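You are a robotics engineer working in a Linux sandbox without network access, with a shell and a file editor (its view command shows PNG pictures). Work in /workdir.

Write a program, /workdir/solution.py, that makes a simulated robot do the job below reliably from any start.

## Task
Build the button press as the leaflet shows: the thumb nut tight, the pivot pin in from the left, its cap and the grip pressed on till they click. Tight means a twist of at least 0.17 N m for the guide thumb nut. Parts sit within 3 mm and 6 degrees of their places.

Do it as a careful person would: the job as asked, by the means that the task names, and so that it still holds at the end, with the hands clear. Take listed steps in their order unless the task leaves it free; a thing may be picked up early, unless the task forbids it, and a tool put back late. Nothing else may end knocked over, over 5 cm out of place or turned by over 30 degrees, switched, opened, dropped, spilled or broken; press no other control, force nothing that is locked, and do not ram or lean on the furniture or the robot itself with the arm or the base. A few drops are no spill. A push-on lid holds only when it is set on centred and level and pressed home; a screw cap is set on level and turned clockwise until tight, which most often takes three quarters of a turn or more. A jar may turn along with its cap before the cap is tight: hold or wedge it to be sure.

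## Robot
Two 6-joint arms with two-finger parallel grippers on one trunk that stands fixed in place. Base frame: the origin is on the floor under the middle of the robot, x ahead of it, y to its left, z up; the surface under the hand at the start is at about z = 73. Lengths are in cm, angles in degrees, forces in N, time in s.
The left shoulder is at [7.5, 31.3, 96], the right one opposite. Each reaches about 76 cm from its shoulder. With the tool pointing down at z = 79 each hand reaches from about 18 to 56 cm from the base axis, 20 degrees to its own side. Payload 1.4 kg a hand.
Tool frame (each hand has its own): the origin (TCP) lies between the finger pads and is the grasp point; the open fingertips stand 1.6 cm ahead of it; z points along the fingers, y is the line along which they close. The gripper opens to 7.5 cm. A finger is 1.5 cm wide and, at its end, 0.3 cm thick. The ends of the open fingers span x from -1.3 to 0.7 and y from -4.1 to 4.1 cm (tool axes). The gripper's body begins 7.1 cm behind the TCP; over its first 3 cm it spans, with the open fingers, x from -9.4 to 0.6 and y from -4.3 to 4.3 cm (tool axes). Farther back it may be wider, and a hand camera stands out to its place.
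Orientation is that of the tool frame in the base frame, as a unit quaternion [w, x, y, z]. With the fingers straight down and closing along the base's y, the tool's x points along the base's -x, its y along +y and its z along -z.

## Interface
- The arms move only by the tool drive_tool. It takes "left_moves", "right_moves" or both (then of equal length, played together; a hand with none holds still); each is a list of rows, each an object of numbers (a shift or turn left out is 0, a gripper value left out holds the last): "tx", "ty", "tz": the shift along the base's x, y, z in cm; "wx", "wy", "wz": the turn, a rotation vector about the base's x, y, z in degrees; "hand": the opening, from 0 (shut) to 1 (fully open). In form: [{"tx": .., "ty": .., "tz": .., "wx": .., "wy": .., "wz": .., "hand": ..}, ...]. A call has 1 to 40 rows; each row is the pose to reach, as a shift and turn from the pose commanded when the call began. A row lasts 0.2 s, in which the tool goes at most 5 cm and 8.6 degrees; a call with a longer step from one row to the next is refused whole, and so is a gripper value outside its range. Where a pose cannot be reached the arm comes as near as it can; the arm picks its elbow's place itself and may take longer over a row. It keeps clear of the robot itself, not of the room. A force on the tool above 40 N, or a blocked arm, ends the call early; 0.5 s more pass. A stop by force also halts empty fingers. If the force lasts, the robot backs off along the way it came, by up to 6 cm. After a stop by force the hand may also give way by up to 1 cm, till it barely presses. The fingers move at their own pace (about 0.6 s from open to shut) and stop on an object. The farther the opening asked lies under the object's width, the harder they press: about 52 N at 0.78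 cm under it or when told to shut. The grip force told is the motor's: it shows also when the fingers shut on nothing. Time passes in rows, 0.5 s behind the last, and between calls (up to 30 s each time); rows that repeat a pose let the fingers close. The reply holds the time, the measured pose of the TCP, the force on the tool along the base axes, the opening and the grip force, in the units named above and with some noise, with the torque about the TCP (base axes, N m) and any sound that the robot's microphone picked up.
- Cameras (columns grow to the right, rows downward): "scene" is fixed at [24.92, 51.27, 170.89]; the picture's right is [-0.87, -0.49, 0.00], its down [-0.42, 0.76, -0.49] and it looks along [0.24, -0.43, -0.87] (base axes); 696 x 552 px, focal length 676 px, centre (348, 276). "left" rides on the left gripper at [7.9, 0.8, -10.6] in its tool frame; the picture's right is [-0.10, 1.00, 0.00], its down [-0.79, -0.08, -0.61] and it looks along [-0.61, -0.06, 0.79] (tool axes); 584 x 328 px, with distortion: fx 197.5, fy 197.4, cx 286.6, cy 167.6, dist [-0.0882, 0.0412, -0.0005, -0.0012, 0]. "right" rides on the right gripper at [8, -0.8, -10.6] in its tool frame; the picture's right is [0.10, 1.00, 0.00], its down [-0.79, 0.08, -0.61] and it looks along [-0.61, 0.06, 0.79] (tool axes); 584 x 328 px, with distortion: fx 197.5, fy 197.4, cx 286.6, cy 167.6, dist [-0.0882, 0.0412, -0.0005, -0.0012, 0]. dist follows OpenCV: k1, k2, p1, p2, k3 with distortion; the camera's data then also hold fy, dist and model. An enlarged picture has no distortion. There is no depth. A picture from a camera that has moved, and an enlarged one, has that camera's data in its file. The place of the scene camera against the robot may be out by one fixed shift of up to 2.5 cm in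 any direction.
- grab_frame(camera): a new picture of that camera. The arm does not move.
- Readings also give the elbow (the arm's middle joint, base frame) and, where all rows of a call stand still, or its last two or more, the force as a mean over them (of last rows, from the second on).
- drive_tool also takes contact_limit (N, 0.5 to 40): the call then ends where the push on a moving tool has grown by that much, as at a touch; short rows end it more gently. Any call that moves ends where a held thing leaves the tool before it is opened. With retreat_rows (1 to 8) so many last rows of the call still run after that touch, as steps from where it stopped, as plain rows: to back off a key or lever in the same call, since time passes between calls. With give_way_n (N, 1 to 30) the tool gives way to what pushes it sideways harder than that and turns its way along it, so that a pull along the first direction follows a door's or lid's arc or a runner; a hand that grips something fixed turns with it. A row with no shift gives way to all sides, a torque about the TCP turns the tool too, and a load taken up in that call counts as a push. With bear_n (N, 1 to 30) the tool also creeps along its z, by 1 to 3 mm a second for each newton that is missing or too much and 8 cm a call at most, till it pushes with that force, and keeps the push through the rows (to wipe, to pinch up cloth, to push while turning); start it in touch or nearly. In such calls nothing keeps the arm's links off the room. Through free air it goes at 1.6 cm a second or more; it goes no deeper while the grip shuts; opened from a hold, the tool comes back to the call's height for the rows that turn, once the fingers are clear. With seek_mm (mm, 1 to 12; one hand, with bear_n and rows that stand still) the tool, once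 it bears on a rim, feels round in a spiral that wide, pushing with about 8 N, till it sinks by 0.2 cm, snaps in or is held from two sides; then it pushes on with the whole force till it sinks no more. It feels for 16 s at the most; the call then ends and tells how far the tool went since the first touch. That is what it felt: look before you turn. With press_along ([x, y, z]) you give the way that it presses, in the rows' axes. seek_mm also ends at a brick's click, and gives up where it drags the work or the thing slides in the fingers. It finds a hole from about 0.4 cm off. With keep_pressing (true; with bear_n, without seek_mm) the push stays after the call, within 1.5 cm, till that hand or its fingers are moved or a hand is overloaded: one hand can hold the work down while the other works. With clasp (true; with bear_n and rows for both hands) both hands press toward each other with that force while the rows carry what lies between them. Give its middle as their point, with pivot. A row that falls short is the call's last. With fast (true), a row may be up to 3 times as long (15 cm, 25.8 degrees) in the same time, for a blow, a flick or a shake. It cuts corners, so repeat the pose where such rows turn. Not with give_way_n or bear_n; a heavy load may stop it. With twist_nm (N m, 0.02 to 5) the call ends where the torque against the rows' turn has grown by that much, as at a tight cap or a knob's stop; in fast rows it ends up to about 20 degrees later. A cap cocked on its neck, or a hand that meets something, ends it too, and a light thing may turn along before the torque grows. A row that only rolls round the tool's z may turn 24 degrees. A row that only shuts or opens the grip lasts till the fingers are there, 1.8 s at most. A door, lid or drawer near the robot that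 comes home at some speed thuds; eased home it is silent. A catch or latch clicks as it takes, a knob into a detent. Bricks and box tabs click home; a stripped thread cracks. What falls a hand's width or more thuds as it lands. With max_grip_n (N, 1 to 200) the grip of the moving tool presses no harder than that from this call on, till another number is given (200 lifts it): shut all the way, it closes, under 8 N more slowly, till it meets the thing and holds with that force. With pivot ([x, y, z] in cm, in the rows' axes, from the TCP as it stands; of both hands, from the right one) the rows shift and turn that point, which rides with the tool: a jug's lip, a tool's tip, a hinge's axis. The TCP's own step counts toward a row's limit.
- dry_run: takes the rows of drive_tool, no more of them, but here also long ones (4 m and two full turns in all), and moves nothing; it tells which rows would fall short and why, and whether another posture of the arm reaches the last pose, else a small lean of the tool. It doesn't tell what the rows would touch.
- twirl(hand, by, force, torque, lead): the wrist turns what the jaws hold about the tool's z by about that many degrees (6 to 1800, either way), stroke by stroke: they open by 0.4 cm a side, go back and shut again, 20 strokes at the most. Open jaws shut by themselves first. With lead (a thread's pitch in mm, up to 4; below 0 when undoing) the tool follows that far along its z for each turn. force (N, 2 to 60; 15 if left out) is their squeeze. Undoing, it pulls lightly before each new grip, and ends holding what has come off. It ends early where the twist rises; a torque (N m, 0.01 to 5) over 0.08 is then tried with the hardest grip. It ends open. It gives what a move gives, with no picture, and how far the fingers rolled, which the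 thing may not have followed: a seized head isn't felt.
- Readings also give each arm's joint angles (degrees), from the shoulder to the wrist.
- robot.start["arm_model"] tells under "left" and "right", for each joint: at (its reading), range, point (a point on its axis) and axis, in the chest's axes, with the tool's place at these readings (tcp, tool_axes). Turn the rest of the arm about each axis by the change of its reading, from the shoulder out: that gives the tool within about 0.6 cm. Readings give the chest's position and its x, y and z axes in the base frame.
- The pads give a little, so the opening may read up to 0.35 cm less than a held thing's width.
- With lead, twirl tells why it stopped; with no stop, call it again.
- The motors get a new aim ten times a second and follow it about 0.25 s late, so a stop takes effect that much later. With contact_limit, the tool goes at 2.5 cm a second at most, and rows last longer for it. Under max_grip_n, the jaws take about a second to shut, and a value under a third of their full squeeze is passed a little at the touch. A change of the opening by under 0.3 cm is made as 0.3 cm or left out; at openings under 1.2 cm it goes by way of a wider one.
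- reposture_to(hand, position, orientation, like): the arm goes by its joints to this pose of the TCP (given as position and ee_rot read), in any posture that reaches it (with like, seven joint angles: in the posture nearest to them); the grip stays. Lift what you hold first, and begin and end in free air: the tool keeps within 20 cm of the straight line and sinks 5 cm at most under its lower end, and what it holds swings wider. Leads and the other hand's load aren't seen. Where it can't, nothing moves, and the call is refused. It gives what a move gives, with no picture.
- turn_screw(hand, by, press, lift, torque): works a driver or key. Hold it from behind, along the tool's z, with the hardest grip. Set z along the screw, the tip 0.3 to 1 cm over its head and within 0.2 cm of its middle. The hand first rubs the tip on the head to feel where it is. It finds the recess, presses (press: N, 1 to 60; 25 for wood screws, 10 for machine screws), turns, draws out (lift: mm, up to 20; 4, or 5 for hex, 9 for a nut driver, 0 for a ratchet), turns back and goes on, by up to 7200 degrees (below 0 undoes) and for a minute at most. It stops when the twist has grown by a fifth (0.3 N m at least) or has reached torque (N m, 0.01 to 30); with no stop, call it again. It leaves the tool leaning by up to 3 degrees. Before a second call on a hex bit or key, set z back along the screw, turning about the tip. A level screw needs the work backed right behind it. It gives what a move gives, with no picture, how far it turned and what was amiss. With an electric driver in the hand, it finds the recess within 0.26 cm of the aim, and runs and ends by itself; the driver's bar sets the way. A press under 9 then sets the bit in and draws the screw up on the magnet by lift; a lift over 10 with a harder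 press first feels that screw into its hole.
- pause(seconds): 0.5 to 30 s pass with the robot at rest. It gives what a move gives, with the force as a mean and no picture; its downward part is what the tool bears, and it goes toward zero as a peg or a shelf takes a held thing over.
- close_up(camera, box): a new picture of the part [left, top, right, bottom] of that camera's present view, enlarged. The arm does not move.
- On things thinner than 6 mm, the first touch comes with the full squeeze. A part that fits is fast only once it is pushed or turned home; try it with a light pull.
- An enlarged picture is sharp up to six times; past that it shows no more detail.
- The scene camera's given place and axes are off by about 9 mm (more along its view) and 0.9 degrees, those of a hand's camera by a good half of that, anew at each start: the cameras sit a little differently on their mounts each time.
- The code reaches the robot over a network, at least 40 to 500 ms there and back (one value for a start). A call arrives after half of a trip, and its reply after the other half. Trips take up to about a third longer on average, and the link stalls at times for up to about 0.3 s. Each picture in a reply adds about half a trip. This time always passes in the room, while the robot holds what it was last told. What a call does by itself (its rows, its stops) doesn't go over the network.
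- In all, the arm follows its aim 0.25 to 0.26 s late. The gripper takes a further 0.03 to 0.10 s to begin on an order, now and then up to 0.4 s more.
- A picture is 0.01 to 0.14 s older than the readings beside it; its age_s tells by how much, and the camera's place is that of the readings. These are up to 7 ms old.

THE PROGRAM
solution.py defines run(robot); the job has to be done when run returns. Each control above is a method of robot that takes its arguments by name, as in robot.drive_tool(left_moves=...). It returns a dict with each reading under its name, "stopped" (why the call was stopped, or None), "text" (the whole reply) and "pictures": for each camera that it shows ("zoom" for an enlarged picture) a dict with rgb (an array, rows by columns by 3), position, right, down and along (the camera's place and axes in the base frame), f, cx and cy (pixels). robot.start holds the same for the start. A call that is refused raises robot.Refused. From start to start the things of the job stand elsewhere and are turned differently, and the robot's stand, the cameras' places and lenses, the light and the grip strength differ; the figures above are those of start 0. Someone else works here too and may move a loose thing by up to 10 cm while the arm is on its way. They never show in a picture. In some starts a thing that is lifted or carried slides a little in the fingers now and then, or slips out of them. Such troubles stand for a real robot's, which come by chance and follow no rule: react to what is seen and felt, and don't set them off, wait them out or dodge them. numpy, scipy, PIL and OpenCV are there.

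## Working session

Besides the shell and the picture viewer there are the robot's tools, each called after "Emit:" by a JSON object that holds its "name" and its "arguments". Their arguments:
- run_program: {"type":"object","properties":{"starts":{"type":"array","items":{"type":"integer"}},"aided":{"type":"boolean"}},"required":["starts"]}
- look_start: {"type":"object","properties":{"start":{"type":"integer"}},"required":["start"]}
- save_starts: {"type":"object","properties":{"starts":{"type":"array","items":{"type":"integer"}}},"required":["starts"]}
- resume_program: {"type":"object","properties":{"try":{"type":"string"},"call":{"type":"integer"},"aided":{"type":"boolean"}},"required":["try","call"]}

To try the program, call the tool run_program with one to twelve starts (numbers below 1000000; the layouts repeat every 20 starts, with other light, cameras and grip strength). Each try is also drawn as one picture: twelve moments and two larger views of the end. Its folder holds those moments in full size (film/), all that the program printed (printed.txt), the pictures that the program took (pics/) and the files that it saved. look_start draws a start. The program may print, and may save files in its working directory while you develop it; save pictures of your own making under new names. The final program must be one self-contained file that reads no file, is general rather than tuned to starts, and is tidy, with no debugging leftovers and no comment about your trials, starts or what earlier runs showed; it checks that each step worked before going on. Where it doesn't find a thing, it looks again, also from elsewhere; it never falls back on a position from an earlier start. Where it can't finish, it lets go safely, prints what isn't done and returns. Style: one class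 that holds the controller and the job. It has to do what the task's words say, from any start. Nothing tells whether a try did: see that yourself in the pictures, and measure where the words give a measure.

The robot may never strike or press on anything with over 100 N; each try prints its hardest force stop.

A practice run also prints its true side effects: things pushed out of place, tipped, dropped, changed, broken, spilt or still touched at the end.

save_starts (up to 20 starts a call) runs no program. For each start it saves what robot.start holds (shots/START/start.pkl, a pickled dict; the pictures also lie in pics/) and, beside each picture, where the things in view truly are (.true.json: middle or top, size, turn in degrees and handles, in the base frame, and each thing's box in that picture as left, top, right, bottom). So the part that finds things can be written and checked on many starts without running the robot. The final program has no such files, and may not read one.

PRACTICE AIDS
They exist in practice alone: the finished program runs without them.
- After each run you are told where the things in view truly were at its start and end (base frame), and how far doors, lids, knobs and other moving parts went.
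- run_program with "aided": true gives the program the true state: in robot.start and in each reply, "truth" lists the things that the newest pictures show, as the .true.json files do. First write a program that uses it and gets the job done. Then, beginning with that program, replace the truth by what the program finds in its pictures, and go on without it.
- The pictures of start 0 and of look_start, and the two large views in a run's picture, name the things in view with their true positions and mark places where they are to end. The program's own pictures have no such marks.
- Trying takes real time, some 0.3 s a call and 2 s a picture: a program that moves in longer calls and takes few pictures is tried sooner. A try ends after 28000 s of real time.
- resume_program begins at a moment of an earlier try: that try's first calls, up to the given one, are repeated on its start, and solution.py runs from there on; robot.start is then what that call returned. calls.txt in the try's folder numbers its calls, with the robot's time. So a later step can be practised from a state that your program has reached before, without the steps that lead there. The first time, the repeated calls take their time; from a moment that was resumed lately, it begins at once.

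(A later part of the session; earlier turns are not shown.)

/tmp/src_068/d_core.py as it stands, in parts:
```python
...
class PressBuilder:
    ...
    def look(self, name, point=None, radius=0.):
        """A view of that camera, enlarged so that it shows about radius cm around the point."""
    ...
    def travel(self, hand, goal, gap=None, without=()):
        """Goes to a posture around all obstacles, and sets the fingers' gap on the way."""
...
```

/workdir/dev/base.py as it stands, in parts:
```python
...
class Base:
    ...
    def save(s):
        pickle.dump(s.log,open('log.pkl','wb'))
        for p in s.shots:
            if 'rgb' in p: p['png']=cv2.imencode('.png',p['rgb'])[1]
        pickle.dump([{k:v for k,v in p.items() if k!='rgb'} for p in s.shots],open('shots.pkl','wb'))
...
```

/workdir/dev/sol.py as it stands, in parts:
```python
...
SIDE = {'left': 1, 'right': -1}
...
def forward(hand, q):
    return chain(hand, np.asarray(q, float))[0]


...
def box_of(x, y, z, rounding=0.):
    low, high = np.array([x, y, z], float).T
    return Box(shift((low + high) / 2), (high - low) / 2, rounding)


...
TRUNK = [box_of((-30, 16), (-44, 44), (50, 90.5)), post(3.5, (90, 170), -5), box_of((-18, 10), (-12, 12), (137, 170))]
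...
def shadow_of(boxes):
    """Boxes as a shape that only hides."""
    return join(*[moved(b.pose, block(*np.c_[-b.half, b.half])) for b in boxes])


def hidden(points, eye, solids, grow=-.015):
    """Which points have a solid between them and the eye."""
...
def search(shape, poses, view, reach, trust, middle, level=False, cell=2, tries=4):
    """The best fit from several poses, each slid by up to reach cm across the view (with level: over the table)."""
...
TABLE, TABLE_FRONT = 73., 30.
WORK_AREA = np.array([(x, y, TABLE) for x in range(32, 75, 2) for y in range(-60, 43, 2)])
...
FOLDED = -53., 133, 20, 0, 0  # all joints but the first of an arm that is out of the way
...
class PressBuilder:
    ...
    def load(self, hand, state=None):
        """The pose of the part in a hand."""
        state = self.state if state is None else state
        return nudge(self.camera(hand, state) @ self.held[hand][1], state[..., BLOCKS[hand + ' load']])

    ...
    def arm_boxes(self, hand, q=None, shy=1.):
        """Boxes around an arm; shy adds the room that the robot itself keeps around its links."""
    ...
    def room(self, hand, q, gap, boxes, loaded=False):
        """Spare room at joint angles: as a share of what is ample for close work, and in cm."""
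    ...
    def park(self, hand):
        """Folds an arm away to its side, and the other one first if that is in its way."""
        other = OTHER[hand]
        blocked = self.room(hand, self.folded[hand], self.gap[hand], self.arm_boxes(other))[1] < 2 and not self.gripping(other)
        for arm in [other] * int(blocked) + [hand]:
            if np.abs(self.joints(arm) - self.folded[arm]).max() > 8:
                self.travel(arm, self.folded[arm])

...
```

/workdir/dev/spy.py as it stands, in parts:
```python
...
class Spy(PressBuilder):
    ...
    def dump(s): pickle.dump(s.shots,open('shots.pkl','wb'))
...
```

```bash
cd /workdir; sed -n 130,450p src/d_core.py
```

```text
        if self.focus:
            self.spread[BLOCKS['focus'], BLOCKS['focus']] += np.diag(np.multiply(DRIFT[self.focus_kind()], share) ** 2)

    def learn(self, predict, seen, information, floor):
        """Kalman update from a pose seen by a camera; a pose that is too surprising is refused."""
        noise = np.linalg.inv(information + .01 * LOOSE) + floor
        state, steps = self.state.copy(), .01 * np.r_[np.zeros((1, len(self.state))), np.eye(len(self.state))]
        for _ in range(3):
            errors = between(seen, predict(state + steps))
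            J = (errors[1:] - errors[0]).T / .01
            surprise = J @ (state - self.state) - errors[0]
            weight = np.linalg.inv(J @ self.spread @ J.T + noise)
            gain = self.spread @ J.T @ weight
            state = self.state + gain @ surprise
        if surprise @ weight @ surprise > 45:
            return False
        rest = np.eye(len(state)) - gain @ J
        self.state, self.spread = state, rest @ self.spread @ rest.T + gain @ noise @ gain.T
        return True

    def learn_part(self, view, match, place, name):
        """Kalman update from the match of a small part; place tells its pose for a state."""
        measured = inverse(view['camera']) @ match.pose
        sight = inverse(measured)[:3, 3]
        floor = np.diag(np.r_[VAGUE.get(name, [.02] * 3), .3, .3, .3]) ** 2
        floor[:3, :3] += np.outer(sight, sight) * .013 ** 2
        floor[3:, 3:] += np.eye(3) - np.outer(unit(sight), unit(sight))
        return self.learn(lambda state: inverse(self.camera(view['name'], state)) @ place(state), measured,
                          match.information, floor)

    def load(self, hand, state=None):
        """The pose of the part in a hand."""
        state = self.state if state is None else state
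        return nudge(self.camera(hand, state) @ self.held[hand][1], state[..., BLOCKS[hand + ' load']])

    def in_hand(self, hand):
        """The held part's pose in tool axes."""
        return inverse(self.tool(hand)) @ self.load(hand)

    def slip(self, hand, cm, degrees):
        """Covariance of a slip of the held part between the fingers."""
        pinch, lever = np.array(PARTS[self.held[hand][0]].hold) + .7 * Z, np.eye(6)
        lever[:3, 3:] = np.radians(np.cross(pinch, np.eye(3))).T
        J = lever @ np.kron(np.eye(2), self.in_hand(hand)[:3, :3].T) * [cm, .25 * cm, cm, .35 * degrees, degrees, .35 * degrees]
        return J @ J.T

    def unsettle_load(self, hand, cm, degrees):
        block = BLOCKS[hand + ' load']
        self.spread[block, block] += self.slip(hand, cm, degrees)

    def note_load(self, hand, name, T):
        """Starts the estimate of a part that the fingers have closed on at T."""
        block, P = BLOCKS[hand + ' load'], inverse(self.tool(hand)) @ T
        self.held[hand] = name, inverse(self.mount(hand)) @ shift(-apply(P, PARTS[name].hold + .55 * Z) * Y) @ P
        self.state[block] = self.spread[block] = self.spread[:, block] = 0
        self.unsettle_load(hand, .2, 1.5)

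    def place_of(self, name):
        """Where a part is now."""
        for hand, (held, _) in self.held.items():
            if held == name:
                return self.load(hand)
        return self.frame() @ self.seated[name] if name in self.seated else self.loose[name]

    # ------------------------------------------------------------ pictures

    def look(self, name, point=None, radius=0.):
        """A view of that camera, enlarged so that it shows about radius cm around the point."""
        lens = self.lens[name]
        size = np.array(lens['rgb'].shape[1::-1])
        middle = half = size / 2
        if point is not None:
            seen = apply(inverse(self.camera(name)), point)
            seen[2] = max(seen[2], 3.)
            ray = seen[:2] / seen[2]
            k1, k2 = lens.get('dist', (0, 0))[:2]
            squared = min(ray @ ray, 2.)
            half = size / 2 * np.clip(2 * lens['f'] * radius / seen[2] / size[1], 1 / 6, 1)
            middle = [lens['cx'], lens['cy']] + lens['f'] * ray * (1 + k1 * squared + k2 * squared ** 2)
            middle = np.clip(middle, half, size - half)
        box = [int(round(edge)) for edge in np.r_[middle - half, middle + half]]
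        picture = self.note(self.robot.close_up(camera=name, box=box))['pictures']['zoom']
        if name in SIDE:
            self.note_pose(name, self.told_camera(picture) @ inverse(self.mounts[name]))
        view = dict(make_view(picture, self.camera(name)), name=name)
        if point is None:
            table = WORK_AREA[in_view(view, WORK_AREA)]
            table = table[~hidden(table, view['camera'][:3, 3], self.cover(name)['solids'], 1.)]
            if len(table) > 100:
                self.white[name] = np.median(view['rgb'][tuple(project(view, table).astype(int).T[::-1])], 0)
        return dict(view, white=self.white[name])

    def cover(self, camera, without=()):
        """What may hide things from a camera."""
        hands = [] if 'arms' in without else SIDE
        shapes = [moved(self.tool(hand), finger_shape(self.gap[hand])) for hand in hands]
        shapes += [shadow_of(self.arm_boxes(hand, shy=0)[1:]) for hand in hands if hand != camera]
        known = [*self.seated, *self.loose, *(name for name, _ in self.held.values())]
        shapes += [moved(self.place_of(name), PARTS[name].shape) for name in known if name not in without]
        if 'frame' not in without and self.frame_anchor is not None:
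            shapes.append(moved(self.frame(), FRAME_SHAPE))
        return join(*shapes)

    def covered(self, view, *without):
        return dict(view, camera=self.camera(view['name']), cover=self.cover(view['name'], without))

    def see_frame(self, view, reach=0., guess=None):
        """Corrects the estimates from the frame's edges in a view; reach is how far off they, or a guess, may be.

        Only a wide view, searched 2 cm or more, is believed when it says that the frame has moved."""
        name, T, view = view['name'], self.frame() if guess is None else guess, self.covered(view, 'frame')
        matches = [fit(FRAME_SHAPE, T, view, LOOSE, (7, 4, 2, 1)),
                   search(FRAME_SHAPE, [T], view, 1.2, trust_of(.5, .5, .5, .7, .7, .7), (0, 3, 14), cell=3, tries=2)]
        if reach or max(match.score for match in matches) < .4:
            eye = view['camera']
            rolled = [eye @ pose(turn(2, a), 2.3 * step * Z) @ inverse(eye) @ T
                      for a in (0, -2.5, 2.5, -5, 5) for step in np.arange(-(reach // 2), reach // 2 + 1)]
            matches.append(search(FRAME_SHAPE, rolled, view, max(reach, 1.2), LOOSE, (0, 3, 14), cell=3, tries=5))
        match = max(matches, key=lambda match: match.score - .006 * np.linalg.norm(between(T, match.pose)[3:]))
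        if match.score < .36 or match.count < 60:
            return False
        measured = inverse(view['camera']) @ match.pose
        for _ in range(2):
            if self.learn(lambda state: inverse(self.camera(name, state)) @ self.frame(state), measured,
                          match.information, np.diag([.01, .01, .01, .03, .03, .03]) ** 2):
                return True
            if match.score < .45 or reach < 2:
                break
            self.unsettle_frame(.7, 3)
        return False

    def look_at_frame(self, hand, point, radius, reach=0.):
        """Sees the frame around a point with a hand's camera, in a wider view if need be."""
        return self.see_frame(self.look(hand, point, radius), reach) or self.see_frame(self.look(hand, point, 20), 2.)

    def see_focus(self, camera, point, radius, reach=.5):
        """Corrects the place of the part in focus; tells whether it is there, or None if the camera can't see its place."""
        name = self.focus
        part, view = PARTS[name], self.covered(self.look(camera, point, radius), name)
        guesses = self.work() @ part.seat @ pose(turn(2, [0, -1.5, 1.5, -3, 3] if name == 'lever' else [0]))
        if len(outline(part.shape, guesses[0], view)) < 40:
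            return None
        match = search(part.shape, guesses, view, reach, trust_of(*DRIFT[name]), part.hold, tries=4 + len(guesses))
        seen = match.score > .36 and match.count > 25 and self.learn_part(
            view, match, lambda state: self.work(state) @ part.seat, self.focus_kind())
        self.seated[name] = nudge(part.seat, self.state[BLOCKS['focus']])
        return seen

    def see_fingers(self, hand):
        """Corrects the hand camera's mount from a view of the fingers."""
        view = self.look(hand, apply(self.tool(hand), (0, 0, -.5)), 3.6)
        guesses = [shift(view['camera'][:3, 2] * depth) @ self.tool(hand) for depth in (0, -.6, .6)]
        match = search(finger_edges(self.gap[hand]), guesses, view, 1.2, trust_of(.5, .5, .5, .6, .6, .6), (0, 0, 0), cell=4)
        measured, floor = inverse(view['camera']) @ match.pose, np.diag([.03, .02, .03, .15, .15, .15]) ** 2
        return match.score > .6 and self.learn(lambda state: inverse(self.mount(hand, state)), measured, match.information, floor)

    # ------------------------------------------------------------ free room

    def arm_boxes(self, hand, q=None, shy=1.):
        """Boxes around an arm; shy adds the room that the robot itself keeps around its links."""
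        q = self.joints(hand) if q is None else q
        side, wide = SIDE[hand], self.gap[hand] / 2
        boxes = [box_of((-2.5, .7), (-wide - .8, wide + .8), (-1.4, 1.6)), box_of((-6, .7), (-wide - 2, wide + 2), (-4, -1.4)),
                 box_of((-9.4, .7), (-max(4.3, wide + 3.3), max(4.3, wide + 3.3)), (-10.1, -4)), post(3.4, (-21, -10), -4.4),
                 box_of((7.3, 10.1), (.8 * side - 1.4, .8 * side + 1.4), (-13.1, -10.3)), box_of((-1, 8), (-1, 1), (-13, -11.8))]
        knots = arm_balls(hand, q)[[0, 5, 6, 11, 12, 13]]
        knots[5] += (.45 * shy - .2) * (knots[5] - knots[4])
        radii = np.array([4.5, 6, 5.3, 3.6, 3.6]) + shy * np.array([1.5, 1.5, 1.5, .9, .9])
        return boxes_at(forward(hand, q), boxes) + [bar(*link) for link in zip(knots, knots[1:], radii)]

    def obstacles(self, hand, without=()):
        """Boxes around all that this hand must not touch."""
        boxes = [box_of((0, 120), (-120, 120), (50, self.level())), *TRUNK, *self.fixtures]
        if 'frame' not in without and self.frame_anchor is not None:
            boxes += boxes_at(self.frame(), FRAME_BOXES)
        if 'arm' not in without:
            boxes += self.arm_boxes(OTHER[hand])
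        for name in [*self.seated, *self.loose]:
            if name not in without:
                boxes += boxes_at(self.place_of(name), PARTS[name].boxes)
        return boxes

    def unknown(self):
        """The room that things not yet found may take."""
        return [box_of((0, 120), (-120, 120), (50, self.level() + TALLEST))] if self.missing() else []

    def load_balls(self, hand):
        """Balls along the part that a hand holds."""
        if hand not in self.held:
            return np.zeros((0, 5))
        rows = []
        for box in boxes_at(self.in_hand(hand), PARTS[self.held[hand][0]].boxes):
            radius = box.half.min()
            spans = [np.linspace(radius - half, half - radius, 1 + int(2 * half / max(radius, 1)) * (half > radius))
                     for half in box.half]
            rows += [(*p, radius, .3) for p in apply(box.pose, np.stack(np.meshgrid(*spans), -1).reshape(-1, 3))]
        return np.array(rows)

    def room(self, hand, q, gap, boxes, loaded=False):
        """Spare room at joint angles: as a share of what is ample for close work, and in cm."""
        balls = hand_balls(hand, gap)
        camera = len(balls) - 1
        if loaded:
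            balls = np.r_[balls, self.load_balls(hand)]
        links, points = arm_balls(hand, q), apply(forward(hand, q), balls[:, :3])
        spare = distance(np.concatenate([points, links[..., 3:, :]], -2), boxes) - np.r_[balls[:, 3], [LINK_RADIUS] * 11]
        share = (spare / np.r_[balls[:, 4], [1.5] * 11]).min(-1)
        to_forearm = np.linalg.norm(links[..., 6:12, :] - points[..., camera, None, :], axis=-1).min(-1) - 6
        upper = links[..., 5:6, :] - links[..., :1, :]
        points = points - links[..., :1, :]
        points -= upper * np.clip((points * upper).sum(-1, keepdims=True) / UPPER_ARM ** 2, 0, 1)
        to_upper_arm = (np.linalg.norm(points, axis=-1) - balls[:, 3]).min(-1) - LINK_RADIUS
        to_axis = ((links[..., 12, :] - arm_base(hand)) * turn(2, q[..., 0])[..., 0]).sum(-1) - 5  # there the arm would flip
        inward = np.minimum(to_upper_arm, to_axis)
        return np.min([share, to_forearm, inward / 1.5], 0), np.min([spare.min(-1), 7 * to_forearm, inward], 0)

    def spare_angle(self, hand, q):
        q = q - self.offsets(hand)
        return np.minimum(np.minimum(q - LOWEST, HIGHEST - q).min(-1), (q[..., 2] - ELBOW_BEND - 18) / 2)

    def reach(self, hand, T):
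        """Joint angles for true tool poses, and the degrees that are spare."""
        q, spare = joints_for(hand, T)
        return q, np.where(spare < -10, spare, self.spare_angle(hand, q))

    def way_out(self, hand, q, gap, boxes):
        """A short straight way from close work to free air."""
        T = forward(hand, q)
        share, cm = self.room(hand, q, gap, boxes, True)
        if cm > 2:
            return q[None]
        back = -T[:3, 2]
        flat = unit(back * [1, 1, 0])
        ways = unit([back, Z, back + Z, flat + .3 * Z, flat, back + .6 * T[:3, 0], back - .6 * T[:3, 0], -X + .3 * Z, -X + Z])
        qs, spare = self.reach(hand, shift(ways[:, None] * np.arange(15)[:, None]) @ T)
        shares, cms = self.room(hand, qs, gap, boxes, True)
        good = np.minimum.accumulate(np.minimum(spare - min(1, spare[0, 0]), shares - min(.1, share - .2)), 1) >= 0
        worth = np.where(good, np.minimum(cms, 2.2) + np.minimum.accumulate(np.minimum(shares, 1), 1) - .03 * np.arange(15), -99)
        way, steps = np.unravel_index(worth.argmax(), worth.shape)
        return qs[way, :steps + 1]

    def toil(self, hand, corners):
        """The length of a way; with a load it counts for more the higher that is, and the nearer the table's edge."""
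        tools = forward(hand, np.concatenate(np.linspace(corners[:-1], corners[1:], 7, axis=1)))
        steps = np.linalg.norm(between(tools[:-1], tools[1:]) * np.repeat([1, .4], 3), axis=1)
        x, _, z = (tools[:-1, :3, 3] + tools[1:, :3, 3]).T / 2
        return steps @ (.2 + (hand in self.held) * (z - TABLE) / np.maximum(x - TABLE_FRONT + 3, 2))

    def route(self, hand, start, goal, gap, boxes):
        """Corners of a way through free air between two postures, found by trees that grow from both ends."""
        ends = np.array([start, goal])
        worlds = [(world, self.room(hand, ends, gap, world, True)[1]) for world in (boxes, self.unknown()) if world]
        margin, ceiling = 3., forward(hand, ends)[:, 2, 3].max() + 3

        def inland(qs):
            """How far a load is from where it could fall off the table, or far."""
            x, y, z = forward(hand, qs)[:, :3, 3].T
            return np.c_[x - TABLE_FRONT - 3, 50 - np.abs(y), ceiling - z] * (hand in self.held)

        def advance(a, b):
            """The farthest posture on the straight way from a to b up to which there is room."""
            qs = np.linspace(a, b, 3 + int(np.abs((b - a) * SWEEP).sum() / 3.5))
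            for first in range(1, len(qs), 12):
                part = qs[first:first + 12]
                gain = margin ** 2 / 120 * np.abs(part[:, None] - ends).max(2) - .25
                free = np.all([self.room(hand, part, gap, world, True)[1] > np.minimum(margin, (at_ends + gain).min(1))
                               for world, at_ends in worlds], 0) & (inland(part) > np.minimum(inland(ends).min(0), 0) - 1).all(1)
                if not free.all():
                    return qs[max(first + free.argmin() - 2, 0)]
            return b

        def straightened(way):
            for last in range(len(way) - 1, 0, -1):
                if last == 1 or advance(way[0], way[last]) is way[last]:
                    return way[:1] + straightened(way[last:])
            return way

        def eased(way):
            for _ in range(250 if hand in self.held else 50):
                i = self.random.integers(1, len(way) - 1)
                before, corner, after = way[i - 1:i + 2]
                moved_to = corner + self.random.random() ** 2 * (before + after - 2 * corner) / 2 + 4 * self.random.normal(size=6)
                better = self.toil(hand, [before, moved_to, after]) < self.toil(hand, [before, corner, after])
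                if (better and self.spare_angle(hand, moved_to) > 3
                        and advance(before, moved_to) is moved_to and advance(moved_to, after) is after):
                    way[i] = moved_to
            return way

        if advance(start, goal) is goal:
            return [start, goal]
        trees = [[start]], [[goal]]
        for attempt in range(700):
            margin, width, ceiling = max(3 - attempt / 200, 1.2), min(12 + attempt / 4, 45), ceiling + .06
            via = start + self.random.random() * (goal - start) + width * (self.random.normal(size=6) - [0, .5, 0, 0, 0, 0])
            via, ways = np.clip(via, *ROAMING), []
            for tree in trees[::(-1) ** attempt]:
                way = min(tree, key=lambda way: np.sum(((way[-1] - via) * SWEEP) ** 2))
                reached = advance(way[-1], via)
                if reached is not via and np.abs(reached - way[-1]).max() < 2:
                    break
                tree.append(way + [reached])
                ways.append(tree[-1])
                via = reached
            if len(ways) == 2 and ways[0][-1] is ways[1][-1]:
                out, back = ways[::(-1) ** attempt]
                way = straightened(out + back[-2::-1])
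                way = [q for a, b in zip(way, way[1:]) for q in np.linspace(a, b, 4)[:3]] + [goal]
                way, margin = straightened(straightened(way[::-1])[::-1]), 3.
                return eased(way) if len(way) > 2 else way
        raise Trouble(f'no free way for the {hand} hand')

    def best_route(self, hand, *task):
        """A route; for a load, the best of a few."""
        routes = [self.route(hand, *task)]
        for _ in range(3 * (hand in self.held and len(routes[0]) > 2)):
            with suppress(Trouble):
                routes.append(self.route(hand, *task))
        return min(routes, key=lambda corners: self.toil(hand, corners))

    # ------------------------------------------------------------ motion
```

```bash
cd /workdir/dev; cat > t12.py <<'E'
import numpy as np,glob,re,json
from sol import *
np.set_printoptions(precision=2,suppress=True,linewidth=170)
cams={}
for f in glob.glob('../runs/*/pics/000_scene.json')+glob.glob('../shots/*/pics/*scene.json'):
    m=re.search(r'start(\d+)|shots/(\d+)',f);n=int(m.group(1) or m.group(2));cams[n]=json.load(open(f))
print(len(cams))
class B(PressBuilder):
    def __init__(s): s.gap={h:7.5 for h in SIDE}
b=B()
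def share(hand,q,eye,points=np.r_[WORK_AREA[::4]+Z,WORK_AREA[::8]+20*Z]): return hidden(points,eye,shadow_of(b.arm_boxes(hand,q,0))['solids'],.5).mean()
HOMEP=np.array([(x,y,z) for x in (40,47,54,61) for y in (-22,-15,-8,-1) for z in (76,85,95.)])
if __name__=='__main__':
    rows=[]
    for n,c in cams.items():
        eye=np.array(c['position']);r=[]
        for hand in SIDE:
            ch=[np.r_[s*SIDE[hand],FOLDED] for s in (55,70,85,100)]
            sh=np.array([share(hand,q,eye) for q in ch]);i=np.argmin(sh+.02*np.arange(4));r.append((sh[i],i,share(hand,ch[i],eye,HOMEP),sh))
        rows.append((r[0][0]+r[1][0],n,eye,r))
    rows.sort(key=lambda r:-r[0])
    for t,n,eye,r in rows[:25]: print(n,eye.round(),round(t,2),'home',round(r[0][2]+r[1][2],2),r[0][3],r[1][3])
    E=np.array([r[2] for r in rows]);d=E-[48,0,73];print(E.min(0),E.max(0))
    az=np.degrees(np.arctan2(d[:,1],-d[:,0]));el=np.degrees(np.arctan2(d[:,2],np.hypot(*d[:,:2].T)));print(np.percentile(az,[0,5,25,50,75,95,100]),np.percentile(el,[0,5,25,50,75,95,100]),np.percentile(np.linalg.norm(d,axis=1),[0,50,100]))
    np.save('/tmp/eyes.npy',E)
    im=np.full((500,900,3),255,np.uint8)
    for (t,n,eye,r),a,e in zip(rows,az,el): cv2.circle(im,(int(450-a*4),int(500-e*5.5)),2+int(t*20),(0,0,255) if t>.1 else (0,0,0),1)
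    cv2.imwrite('/tmp/a.png',im)
E
python t12.py; sed -n 95,175p ../src/a_space.py
```

```text
211
301 [-16. -45. 141.] 0.87 home 1.0 [0. 0. 0. 0.] [0.87 0.94 0.99 0.98]
281 [-30. -58. 176.] 0.44 home 0.56 [0.   0.   0.   0.01] [0.44 0.45 0.42 0.38]
18 [-49.  84. 203.] 0.34 home 0.25 [0.34 0.34 0.32 0.31] [0.   0.01 0.05 0.1 ]
134 [-51.  73. 204.] 0.31 home 0.15 [0.31 0.31 0.31 0.31] [0.   0.03 0.08 0.13]
168 [-21. -70. 175.] 0.19 home 0.06 [0. 0. 0. 0.] [0.37 0.31 0.24 0.19]
242 [ -40. -104.  117.] 0.15 home 0.0 [0. 0. 0. 0.] [0.15 0.18 0.19 0.19]
270 [-26. -58. 194.] 0.15 home 0.06 [0.   0.   0.   0.01] [0.21 0.17 0.15 0.14]
250 [ -1.  69. 144.] 0.13 home 0.0 [0.82 0.68 0.39 0.13] [0. 0. 0. 0.]
48 [-13. 111. 130.] 0.1 home 0.02 [0.18 0.24 0.21 0.1 ] [0. 0. 0. 0.]
73 [ -6. -75. 116.] 0.07 home 0.02 [0. 0. 0. 0.] [0.07 0.07 0.09 0.08]
262 [-18. -67. 192.] 0.07 home 0.0 [0. 0. 0. 0.] [0.17 0.11 0.07 0.06]
213 [-24. -98. 211.] 0.04 home 0.0 [0. 0. 0. 0.] [0.14 0.09 0.04 0.03]
145 [-10. 110. 125.] 0.04 home 0.0 [0.1  0.14 0.11 0.04] [0. 0. 0. 0.]
166 [ -6. -84. 113.] 0.04 home 0.0 [0. 0. 0. 0.] [0.04 0.05 0.02 0.01]
93 [-25.  91. 214.] 0.04 home 0.0 [0.13 0.08 0.04 0.05] [0.   0.   0.   0.02]
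243 [ -1. -75. 145.] 0.03 home 0.0 [0. 0. 0. 0.] [0.56 0.47 0.25 0.03]
12 [ -6.  32. 165.] 0.03 home 0.0 [0.03 0.03 0.03 0.1 ] [0.   0.   0.   0.06]
163 [ -0. -28. 215.] 0.02 home 0.0 [0. 0. 0. 0.] [0.02 0.   0.   0.  ]
86 [ -5. -15. 213.] 0.02 home 0.0 [0. 0. 0. 0.] [0.02 0.   0.   0.  ]
5 [  2. -31. 209.] 0.02 home 0.0 [0. 0. 0. 0.] [0.02 0.   0.   0.  ]
233 [ -0. -82. 124.] 0.02 home 0.0 [0. 0. 0. 0.] [0.17 0.25 0.2  0.02]
265 [ -1. -25. 211.] 0.02 home 0.0 [0. 0. 0. 0.] [0.02 0.   0.   0.  ]
273 [  1. -81. 112.] 0.02 home 0.0 [0. 0. 0. 0.] [0.02 0.01 0.   0.  ]
294 [  4. -53. 217.] 0.02 home 0.0 [0. 0. 0. 0.] [0.02 0.   0.   0.  ]
268 [  0.  88. 226.] 0.02 home 0.0 [0.02 0.   0.   0.  ] [0. 0. 0. 0.]
[ -51.37 -120.42  106.46] [ 54.8  136.82 226.26]
[-94.31 -82.93 -63.57  19.04  64.28  82.73  90.83] [17.85 24.46 43.8  52.61 59.82 73.79 82.09] [ 93.14 113.47 184.76]
def nearest(points, others):
    """Each point's distance to the nearest of the others."""
    return np.linalg.norm(points[:, None] - np.array(others), axis=2).min(1)


def wrap(degrees):
    return (degrees + 180) % 360 - 180


# ---------------------------------------------------------------- the arms

SIDE = {'left': 1, 'right': -1}
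OTHER = {'left': 'right', 'right': 'left'}
LOWEST = np.array([-147., -87, 3, -87, -87, -117])
HIGHEST = np.array([147., 117, 174, 87, 87, 117])
STIFFNESS = np.array([80., 80, 80, 10, 10, 10])
UPPER_ARM, FOREARM, FOREARM_OFFSET, ELBOW_BEND, WRIST_LINK = 26.4, 25.224, 6., 13.761, 7.4
WRIST_TO_TOOL = np.array([4.4, 0, 16.63])
FINGERS_DOWN = np.diag([-1., 1, -1])
FULL_GAP = 7.5
SWEEP = np.array([1, 1, 1, .6, .5, .3])  # how far each joint swings the hand
ROAMING = np.array([[-100., -82, 36, -82, -82, -112], [100, 112, 169, 82, 82, 112]])  # where detours are sought


def arm_base(hand):
    return np.array([6, 30 * SIDE[hand], 96.])


def chain(hand, q):
    """Tool pose, shoulder, elbow, end of the forearm and wrist for joint angles."""
    a = np.radians(q)
    out = np.stack([np.cos(a[..., 0]), np.sin(a[..., 0]), 0 * a[..., 0]], -1)

    def link(pitch):
        return np.sin(pitch)[..., None] * out + np.cos(pitch)[..., None] * Z

    pitch = a[..., 1:4].sum(-1)
    shoulder = arm_base(hand) + 2 * out
    elbow = shoulder + UPPER_ARM * link(a[..., 1])
    cuff = elbow + FOREARM * link(a[..., 1] + a[..., 2] - np.radians(ELBOW_BEND))
    wrist = cuff + WRIST_LINK * link(pitch)
    R = turn(2, q[..., 0]) @ turn(1, np.degrees(pitch) - 180) @ turn(0, q[..., 4]) @ turn(2, q[..., 5]) @ FINGERS_DOWN
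    return pose(R, wrist + R @ WRIST_TO_TOOL), shoulder, elbow, cuff, wrist


def forward(hand, q):
    return chain(hand, np.asarray(q, float))[0]


def joints_for(hand, T):
    """Joint angles for tool poses, and the degrees left to the nearest limit (below 0: out of reach)."""
    R = T[..., :3, :3]
    wrist = T[..., :3, 3] - R @ WRIST_TO_TOOL - arm_base(hand)
    swing = heading(wrist)
    M = turn(2, -swing) @ R @ FINGERS_DOWN
    pitch = np.arctan2(M[..., 0, 2], M[..., 2, 2])
    out = np.hypot(wrist[..., 0], wrist[..., 1]) - 2 + WRIST_LINK * np.sin(pitch)
    up = wrist[..., 2] + WRIST_LINK * np.cos(pitch)
    cos = (out ** 2 + up ** 2 - UPPER_ARM ** 2 - FOREARM ** 2) / (2 * UPPER_ARM * FOREARM)
    bend = np.arccos(np.clip(cos, -1, 1))
    lift = np.degrees(np.arctan2(out, up) - np.arctan2(FOREARM * np.sin(bend), UPPER_ARM + FOREARM * np.cos(bend)))
    elbow = np.degrees(bend) + ELBOW_BEND
    q = np.stack([swing, lift, elbow, np.degrees(pitch) + 180 - lift - elbow,
                  -np.degrees(np.arcsin(np.clip(M[..., 1, 2], -1, 1))),
                  np.degrees(np.arctan2(M[..., 1, 0], M[..., 1, 1]))], -1)
    spare = np.minimum(q - LOWEST, HIGHEST - q).min(-1)
    return q, np.minimum(spare, np.where(cos > 1, -10 - 100 * (cos - 1), (np.degrees(bend) - 18) / 2))


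def jacobian(hand, q, point):
    """Motion of a point of the tool (cm, then degrees) for one degree of each joint."""
    T, shoulder, elbow, cuff, wrist = chain(hand, q)
    R = turn(2, q[0])
    axes = np.array([Z, R[:, 1], R[:, 1], R[:, 1], R @ turn(1, q[1:4].sum() - 180)[:, 0], -T[:3, 2]])
    arms = apply(T, point) - np.array([arm_base(hand), shoulder, elbow, cuff, wrist, wrist])
    return np.r_[np.radians(np.cross(axes, arms)).T, axes.T]


def give(hand, q, point, force, torque=(0, 0, 0)):
    """Degrees by which the joints' aims must lead so that a point of the tool pushes with that force."""
    J = jacobian(hand, q, point)
```

View /tmp/a.png

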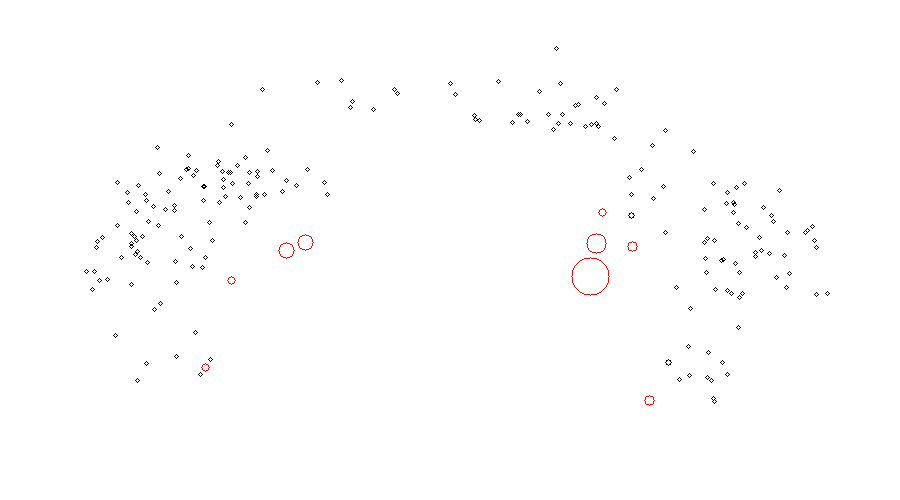

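```bash
cd /workdir/dev; grep -n "^TRUNK" -A3 ../src/*.py; grep -n "folded\|FOLDED" ../src/*.py | cut -c1-170; cat > t13.py <<'E'
from t12 import *
import itertools
E=np.load('/tmp/eyes.npy');rng=np.random.default_rng(0)
E=np.r_[E,E*[1,-1,1]];E=E[(E[:,1]<-15)&(E[:,0]<5)]
bad=[e for e in E if min(share('right',np.r_[-s,FOLDED],e) for s in (55,70,85,100))>.05]
print(len(bad));EE=np.array([e+rng.normal(size=3)*5*(k>0) for e in bad for k in range(4)])
b.held={}
C=[np.r_[-s,FOLDED] for s in (55,70,85,100)]
for s,l,e,p in itertools.product((70,85,100),(-20,10,30,50,70),(50,80,110,140,160),(60,90,120,150,180)):
    q=np.array([-s,l,e,p-l-e+13.76*0,0,0.])
    if abs(q[3])>75: continue
    T=forward('right',q)
    if T[2,3]<92: continue
    if b.room('right',q,7.5,[box_of((0,120),(-120,120),(50,83)),*TRUNK])[1]<4: continue
    C.append(q)
S=np.array([[share('right',q,e) for e in EE] for q in C]);print(S.shape)
cur=S[:4].min(0);print('now',cur.mean(),(cur>.2).mean(),cur.max())
for i in np.argsort(np.minimum(S,cur).mean(1))[:25]:
    m=np.minimum(S[i],cur);print(C[i],forward('right',C[i])[:3,3].round(),m.mean().round(3),(m>.2).mean().round(2),m.max().round(2))
pickle.dump((C,S,EE),open('/tmp/park.pkl','wb'))
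E
sed -i 's/^import numpy as np,glob,re,json/import numpy as np,glob,re,json,pickle/' t12.py; time python t13.py
```

```text
../src/a_space.py:230:TRUNK = [box_of((-30, 16), (-44, 44), (50, 90.5)), post(3.5, (90, 170), -5), box_of((-18, 10), (-12, 12), (137, 170))]
../src/a_space.py-231-
../src/a_space.py-232-
../src/a_space.py-233-def boxes_at(T, boxes):
../src/d_core.py:12:FOLDED = -53., 133, 20, 0, 0  # all joints but the first of an arm that is out of the way
../src/d_core.py:34:        self.folded = {hand: self.out_of_sight(hand) for hand in SIDE}
../src/d_core.py:625:        """The folded posture in which an arm hides the least from the scene camera."""
../src/d_core.py:627:        choices = [np.r_[swing * SIDE[hand], FOLDED] for swing in (55, 70, 85, 100)]
../src/d_core.py:634:        blocked = self.room(hand, self.folded[hand], self.gap[hand], self.arm_boxes(other))[1] < 2 and not self.gripping(other)
../src/d_core.py:636:            if np.abs(self.joints(arm) - self.folded[arm]).max() > 8:
../src/d_core.py:637:                self.travel(arm, self.folded[arm])
211
11
(116, 44)
now 0.2501059546514092 0.45454545454545453 0.9440559440559441
[-100.   70.   50.  -60.    0.    0.] [  -7. -103.  106.] 0.027 0.02 0.2
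[-100.   50.   80.  -70.    0.    0.] [ -6. -97. 110.] 0.05 0.05 0.23
[-100.   50.   80.  -40.    0.    0.] [ -6. -98.  97.] 0.05 0.05 0.23
[-85.  70.  50. -60.   0.   0.] [  12. -104.  106.] 0.05 0.02 0.2
[-100.   50.   50.   20.    0.    0.] [ -5. -95.  99.] 0.062 0.05 0.26
[-100.   50.   50.  -40.    0.    0.] [ -6. -99. 123.] 0.062 0.05 0.26
[-100.   50.   50.  -10.    0.    0.] [  -6. -100.  110.] 0.062 0.05 0.26
[-70.  70.  50. -60.   0.   0.] [  31. -100.  106.] 0.089 0.02 0.2
[-85.  50.  80. -70.   0.   0.] [ 12. -98. 110.] 0.093 0.07 0.27
[-85.  50.  50. -10.   0.   0.] [  12. -101.  110.] 0.107 0.09 0.28
[-85.  50.  50. -40.   0.   0.] [  12. -100.  123.] 0.107 0.09 0.28
[-85.  50.  50.  20.   0.   0.] [ 12. -96.  99.] 0.107 0.09 0.28
[-100.   30.  110.  -50.    0.    0.] [ -4. -89. 100.] 0.109 0.11 0.5
[-100.   30.   80.  -20.    0.    0.] [ -5. -93. 112.] 0.123 0.14 0.45
[-100.   30.   80.   10.    0.    0.] [ -4. -88. 100.] 0.123 0.14 0.45
[-100.   30.   80.   70.    0.    0.] [ -0. -65.  92.] 0.123 0.14 0.45
[-100.   30.   80.  -50.    0.    0.] [ -5. -92. 124.] 0.123 0.14 0.45
[-100.   30.   80.   40.    0.    0.] [ -2. -78.  93.] 0.123 0.14 0.45
[-70.  50.  80. -70.   0.   0.] [ 29. -94. 110.] 0.14 0.2 0.31
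[-70.  50.  50.  20.   0.   0.] [ 29. -92.  99.] 0.154 0.34 0.3
[-70.  50.  50. -10.   0.   0.] [ 30. -97. 110.] 0.154 0.34 0.3
[-70.  50.  50. -40.   0.   0.] [ 30. -96. 123.] 0.154 0.34 0.3
[-85.  30. 110. -50.   0.   0.] [ 11. -89. 100.] 0.155 0.3 0.46
[-85.  30.  80.  10.   0.   0.] [ 11. -89. 100.] 0.172 0.41 0.44
[-85.  30.  80.  40.   0.   0.] [ 10. -78.  93.] 0.172 0.41 0.44
real	0m14.198s
user	0m14.358s
sys	0m0.072s
```

```bash
cd /workdir; sed -n 236,313p src/e_find.py; python - <<'E'
import glob,cv2,numpy as np,os,json
f=sorted(glob.glob('runs/075_start301/pics/*_zoom.png'),key=lambda p:int(os.path.basename(p).split('_')[0]));print(len(f))
ims=[]
for p in f[:48]:
    a=cv2.imread(p);s=200/max(a.shape[:2]);a=cv2.resize(a,None,fx=s,fy=s,interpolation=cv2.INTER_AREA);b=np.zeros((160,200,3),np.uint8);b[:a.shape[0],:a.shape[1]]=a[:160]
    cv2.putText(b,os.path.basename(p)[:-9],(4,16),0,.55,(0,255,255),1);ims.append(b)
cv2.imwrite('/tmp/a.png',np.vstack([np.hstack(ims[i:i+8]) for i in range(0,48,8)]))
E
```

```text
    def doubt(self, name):
        """Has a loose part looked for anew; not at the same place, if it was never plainly seen there."""
        (self.refute if name in self.faint else self.forget)(name)

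    def check_frame(self):
        """Makes sure of the frame's place, and finds it anew if it has been moved."""
        if not self.see_frame(self.look('scene', apply(self.frame(), (1, 4, 10)), 18), 2.):
            self.find_frame()

    def survey(self):
        """Makes sure of the places of the frame and of all loose things."""
        self.park_both()
        self.check_frame()
        self.glance(self.look('scene'))
        for name in set(self.missing()) & set(self.last_seen) & self.tried:
            if np.linalg.norm(self.last_seen[name] - apply(self.frame() @ PARTS[name].seat, middle_of(name))) < 5:
                self.seated[name] = PARTS[name].seat
                with suppress(Lost):
                    self.see_seated(name)
                self.park_both()
        for any_way in (False, True)[set(self.missing()) <= set(self.last_seen):]:
            for view in self.overviews(self.whereabouts(any_way)) if self.missing() else ():
                self.seek(view, self.whereabouts(any_way))
                if view['name'] == 'scene' and not any_way and set(self.missing()) & set(ALIKE):
                    self.unsure += [name for name in ALIKE if name in self.loose and name not in self.unsure]
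                while self.unsure:
                    self.inspect_loose(self.unsure.pop(), any_way)
                if not self.missing():
                    break
        self.refuted = []
        if self.missing():
            raise Trouble(f'the {self.missing()[0]} is nowhere to be seen')

    def view_from_near(self, point, marks, without, anew, across=(0, 0, 0)):
        """Puts a hand where its camera sees a point, and most marks, obliquely from near, and from elsewhere if anew.

        It rather looks across that direction than along it."""
        solids, choices = self.cover('scene', [*without, 'arms'])['solids'], []
        for distances, hand in product(((17, 32), (30, 48)), SIDE):
            for q in self.viewpoints(hand, point, distances, 700, ['arm'])[:50] if len(choices) < 20 or distances[0] < 20 else ():
                eye = (forward(hand, q) @ self.mount(hand))[:3, 3]
                cost = 4 * hidden(marks, eye, solids, .4).mean() + abs(angle(eye - point, Z) - 50) / 50
                cost += np.linalg.norm(eye - point) / 20 + .6 * anew * (angle(eye - point, self.camera(hand)[:3, 3] - point) < 25)
                cost += 4 * abs(unit(eye - point) @ across) + np.abs(q - self.joints(hand)).max() / 200
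                choices.append((cost + self.random.random() / 5, hand, q))
        if not choices:
            raise Trouble('there is no room to look from near')
        _, hand, q = min(choices, key=lambda choice: choice[0])
        self.clear_of(hand, q)
        self.travel(hand, q, FULL_GAP)
        return hand

    def match_from_near(self, name, any_way, anew):
        """The worth, pose and name of what a near view shows at a part's place: itself or a missing one of like size."""
        T = self.loose[name]
        point = apply(T, middle_of(name))
        hand = self.view_from_near(point, apply(T, core_of(name))[::3], [name], anew)
        view = self.covered(self.look(hand, point, 3.5 + .6 * size_of(name)), name)
        ground = shift(0, 0, self.ground(view, point))
        rests = {other: list(ground @ RESTS[other][:None if any_way else 1]) for other in ALIKE
                 if other in self.missing() and name in ALIKE}
        as_found = [shift(point * [-1, -1, 0]) @ T] * (not any_way or name in IN_BLOCK)
        rests[name] = as_found + list(ground @ RESTS[name]) * any_way
        return max(((*self.match_at(other, view, point, rests[other]), other) for other in rests), key=lambda found: found[0])

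    def inspect_loose(self, name, any_way):
        """Makes sure from near that a part is there and which way up it lies; an unclear view is followed by another."""
        try:
            worth, seen, best = self.match_from_near(name, any_way, False)
            if .5 * LIKELY < worth < LIKELY:
                worth, seen, best = self.match_from_near(name, any_way, True)
        except Trouble:
            return self.refute(name)
        if worth < LIKELY or best != name:
            self.refute(name)
        if worth > LIKELY:
            self.loose[best] = seen
189
```

View /tmp/a.png

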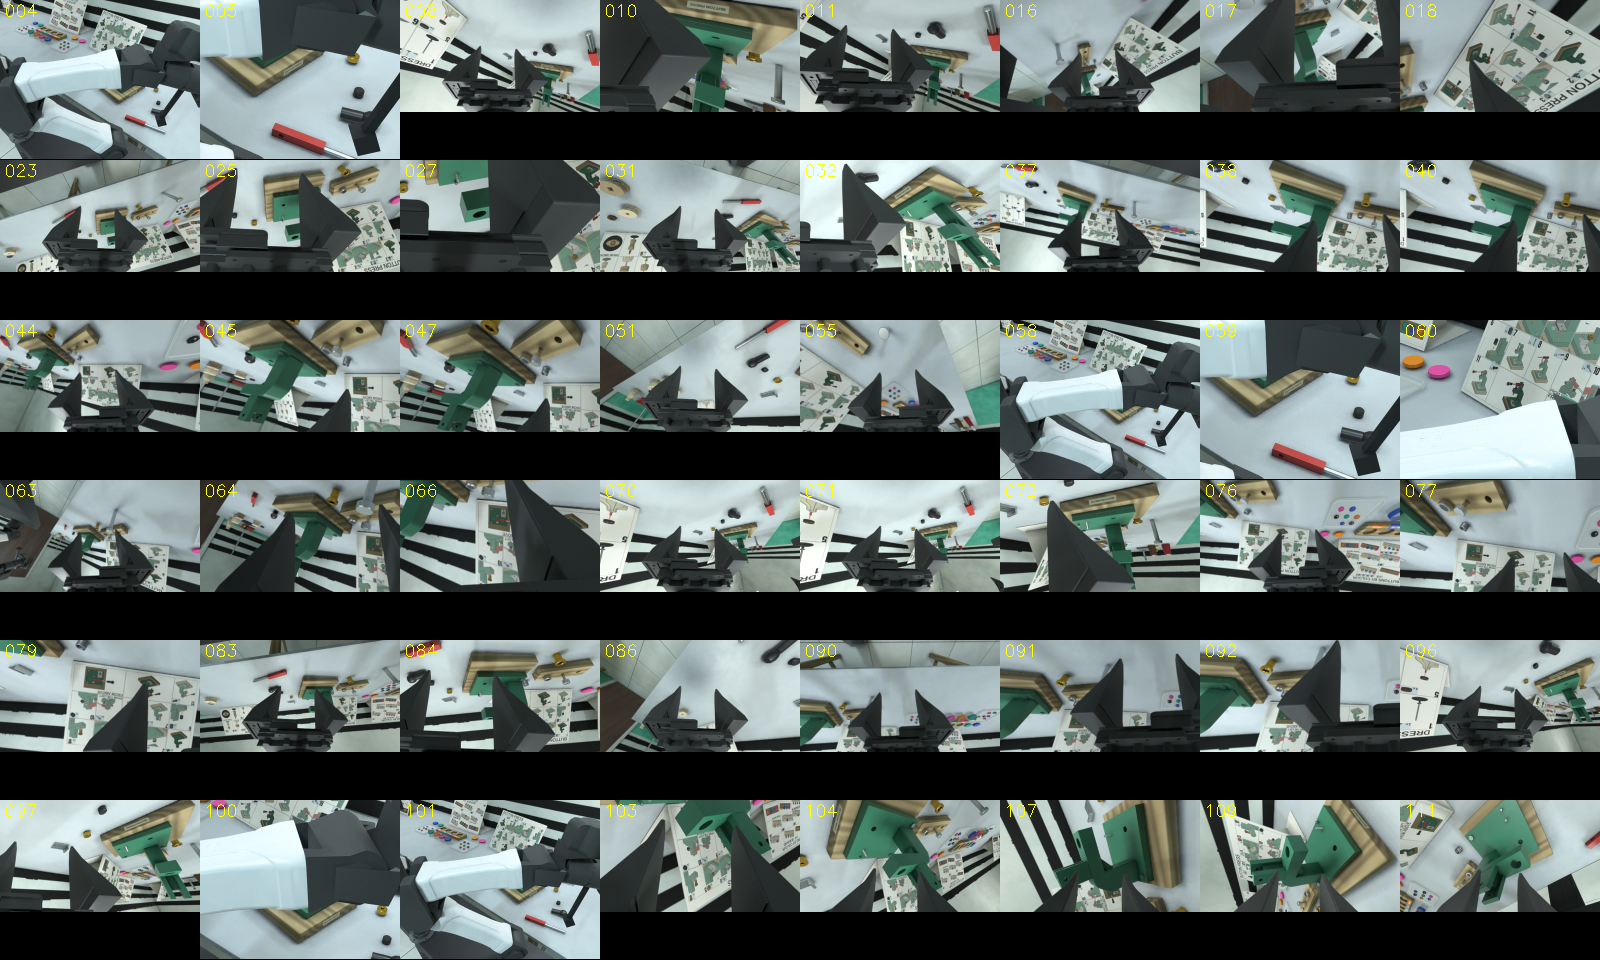

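```bash
cd /workdir; cat > /tmp/t_room.py <<'E'
def run(robot):
    s=Spy(robot)
    s.fixtures = [box_of((TABLE_FRONT, 120), (-40, 25), (TABLE, TABLE + 24))]
    for hand in SIDE:
        s.travel(hand,np.r_[95*SIDE[hand],-30,110,10,0,0.],7.5)
        v=s.look(hand);print(hand,v['camera'].round(3).tolist(),v['f'],v['centre'])
    s.dump()
E
python build.py /tmp/t_room.py; grep -n "def travel" -A32 src/d_core.py; grep -n "def clear_of" -A14 src/*.py; grep -n "def follow" -A22 src/d_core.py
```

```text
542:    def travel(self, hand, goal, gap=None, without=()):
543-        """Goes to a posture around all obstacles, and sets the fingers' gap on the way."""
544-        boxes = self.obstacles(hand, without)
545-        self.lag[hand] = np.clip(self.lag[hand], USUAL_LAG - .5, USUAL_LAG + .5)
546-        for _ in range(3):
547-            out = self.way_out(hand, self.joints(hand), self.gap[hand], boxes)
548-            into = self.way_out(hand, goal, self.gap[hand] if gap is None else gap, boxes)[::-1]
549-            corners = self.best_route(hand, out[-1], into[0], max(self.gap[hand], gap or 0), boxes)
550-            first = self.paced(hand, out, .4) if len(out) > 1 else out[:0]
551-            rest = self.paced(hand, corners, .45 if hand in self.held else 1., boxes)
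552-            rest = np.r_[rest, self.paced(hand, into, .3)] if len(into) > 1 else rest
553-            if gap is None or not len(first):
554-                done = self.follow(hand, np.r_[first, rest], gap)
555-            else:
556-                done = self.follow(hand, first) and self.follow(hand, rest, gap)
557-            if done:
558-                return
559-            self.check_load(hand)
560-        raise Trouble(f'the {hand} hand was stopped on its way')
561-
562-    def check_load(self, hand):
563-        if hand in self.held:
564-            name = self.held[hand][0]
565-            if self.gap[hand] < max(width_of(name, inverse(self.in_hand(hand))) - .7, .2):
566-                self.forget(name)
567-                raise Lost(f'the {name} slipped out of the {hand} hand')
568-
569-    def slide(self, hand, T, step=.8, gap=None, free=True, **options):
570-        """Moves the tool straight to a pose."""
571-        here = self.tool(hand)
572-        size = np.linalg.norm(between(here, T).reshape(2, 3), axis=1) / [step, 4 * step]
573-        return self.follow(hand, joints_for(hand, blend(here, T, 1 + int(size.max())))[0], gap, free, **options)
574-
src/f_parts.py:177:    def clear_of(self, hand, q):
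src/f_parts.py-178-        """Parks the other arm if it is near that posture of this one."""
src/f_parts.py-179-        if self.room(hand, q, FULL_GAP, self.arm_boxes(OTHER[hand]))[1] < 6:
src/f_parts.py-180-            self.park(OTHER[hand])
src/f_parts.py-181-
src/f_parts.py-182-    def take(self, hand, name, grasp, skew=0):
src/f_parts.py-183-        """Takes a loose part; returns False if it is not where it was thought to be."""
src/f_parts.py-184-        place, width = self.loose[name], width_of(name, grasp)
src/f_parts.py-185-        gap = opening(width, skew)
src/f_parts.py-186-        q = self.reach(hand, askew(name, place, skew) @ grasp @ shift(0, 0, -4))[0]
src/f_parts.py-187-        self.clear_of(hand, q)
src/f_parts.py-188-        self.travel(hand, q, gap)
src/f_parts.py-189-        for back, reach, rises in ((1.8, 2., (0, -.5, .5)), (0, .6, (0,))):
src/f_parts.py-190-            view = self.look(hand, apply(place, middle_of(name)), 1.5 + back / 2 + size_of(name) / 2)
src/f_parts.py-191-            seen = self.see_loose(name, place, view, reach, rises)
514:    def follow(self, hand, qs, gap=None, free=True, **options):
515-        """Goes through joint angles, a row each; in free air it learns how far the joints lag."""
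516-        before = self.joints(hand)
517-        aims, ways = self.aims_for(hand, qs)
518-        done = self.drive({hand: forward(hand, aims)}, None if gap is None else {hand: gap}, **options)
519-        if done and free:
520-            lag, lead = self.lag[hand], self.lead(hand) - self.burden(hand, self.joints(hand))
521-            for j in np.flatnonzero(ways):
522-                edge = int(ways[j] > 0)
523-                stuck = abs(self.joints(hand)[j] - before[j]) < .12 and len(qs) < 3
524-                change = np.clip(lead[j] - lag[edge, j], -.6, .6)
525-                lag[:, j] += change * np.where(np.arange(2) == edge, .5, 0 if stuck else .2)
526-                lag[1 - edge, j] = lag[edge, j] - ways[j] * np.clip(lag[1, j] - lag[0, j], .3, 3)
527-            np.clip(lag, -2.5, 2.5, lag)
528-        return done
529-
530-    def paced(self, hand, corners, speed, boxes=()):
531-        """Rows along a way through joint angles, starting and ending gently, and slower near the boxes."""
532-        dense = np.vstack([np.linspace(a, b, 30) for a, b in zip(corners, corners[1:])])
533-        T = forward(hand, dense)
534-        steps = between(T[:-1], T[1:]).reshape(-1, 2, 3)
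535-        speed = speed * np.clip(self.room(hand, dense[1:], self.gap[hand], boxes, True)[1] / 5, .45, 1)
536-        length = np.r_[0, np.cumsum((np.linalg.norm(steps, axis=2) / [4.4, 7.6]).max(1) / speed + 1e-9)]
```

Emit:
{"name": "run_program", "arguments": {"starts": [301], "aided": true}}

```text
start 301: the program ran to its end; ended at 11 s after 4 calls; force stops 0; side effects: none; picture: runs/076_start301/film.png
truly, at the start (base frame, cm): press frame middle [51.7, -5.7, 85.1], turned -13.0 degrees; lower die middle [53.2, 13.9, 76.4], turned -87.0 degrees; guide bush middle [45.1, 13.9, 74.8], turned -98.0 degrees; press ram middle [41.1, 29.5, 78.0], turned -163.0 degrees; press lever middle [35.7, -30.1, 74.0], turned 11.0 degrees; pivot pin middle [53.0, 19.4, 77.0], turned -87.0 degrees; edge guide middle [73.7, -26.5, 74.1], turned -77.0 degrees; pivot cap middle [52.7, -29.3, 73.8], turned 89.0 degrees; lever grip middle [46.2, -32.4, 74.4], turned 27.0 degrees; guide thumb nut middle [61.5, -23.9, 73.9], turned -149.0 degrees; pink coat button middle [61.2, 53.2, 74.2], turned 146.0 degrees; blue coat button middle [61.3, 57.5, 74.2], turned -82.0 degrees
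truly, at the end (base frame, cm): press frame middle [51.7, -5.7, 85.1], turned -13.0 degrees; lower die middle [53.2, 13.9, 76.4], turned -87.0 degrees; guide bush middle [45.1, 13.9, 74.8], turned -98.0 degrees; press ram middle [41.1, 29.5, 78.0], turned -163.0 degrees; press lever middle [35.7, -30.1, 74.0], turned 11.0 degrees; edge guide middle [73.7, -26.5, 74.1], turned -77.0 degrees; pivot cap middle [52.7, -29.3, 73.8], turned 89.0 degrees; lever grip middle [46.2, -32.4, 74.4], turned 27.0 degrees; guide thumb nut middle [61.5, -23.9, 73.9], turned -149.0 degrees
left [[-0.991, 0.135, -0.007, 3.222], [-0.088, -0.607, 0.79, 54.859], [0.102, 0.783, 0.613, 116.712], [0.0, 0.0, 0.0, 1.0]] 188.4 [286.7 166.6]
right [[0.992, 0.126, -0.001, 3.076], [-0.077, 0.606, -0.792, -54.875], [-0.099, 0.786, 0.611, 116.611], [0.0, 0.0, 0.0, 1.0]] 188.4 [286.7 166.6]
```

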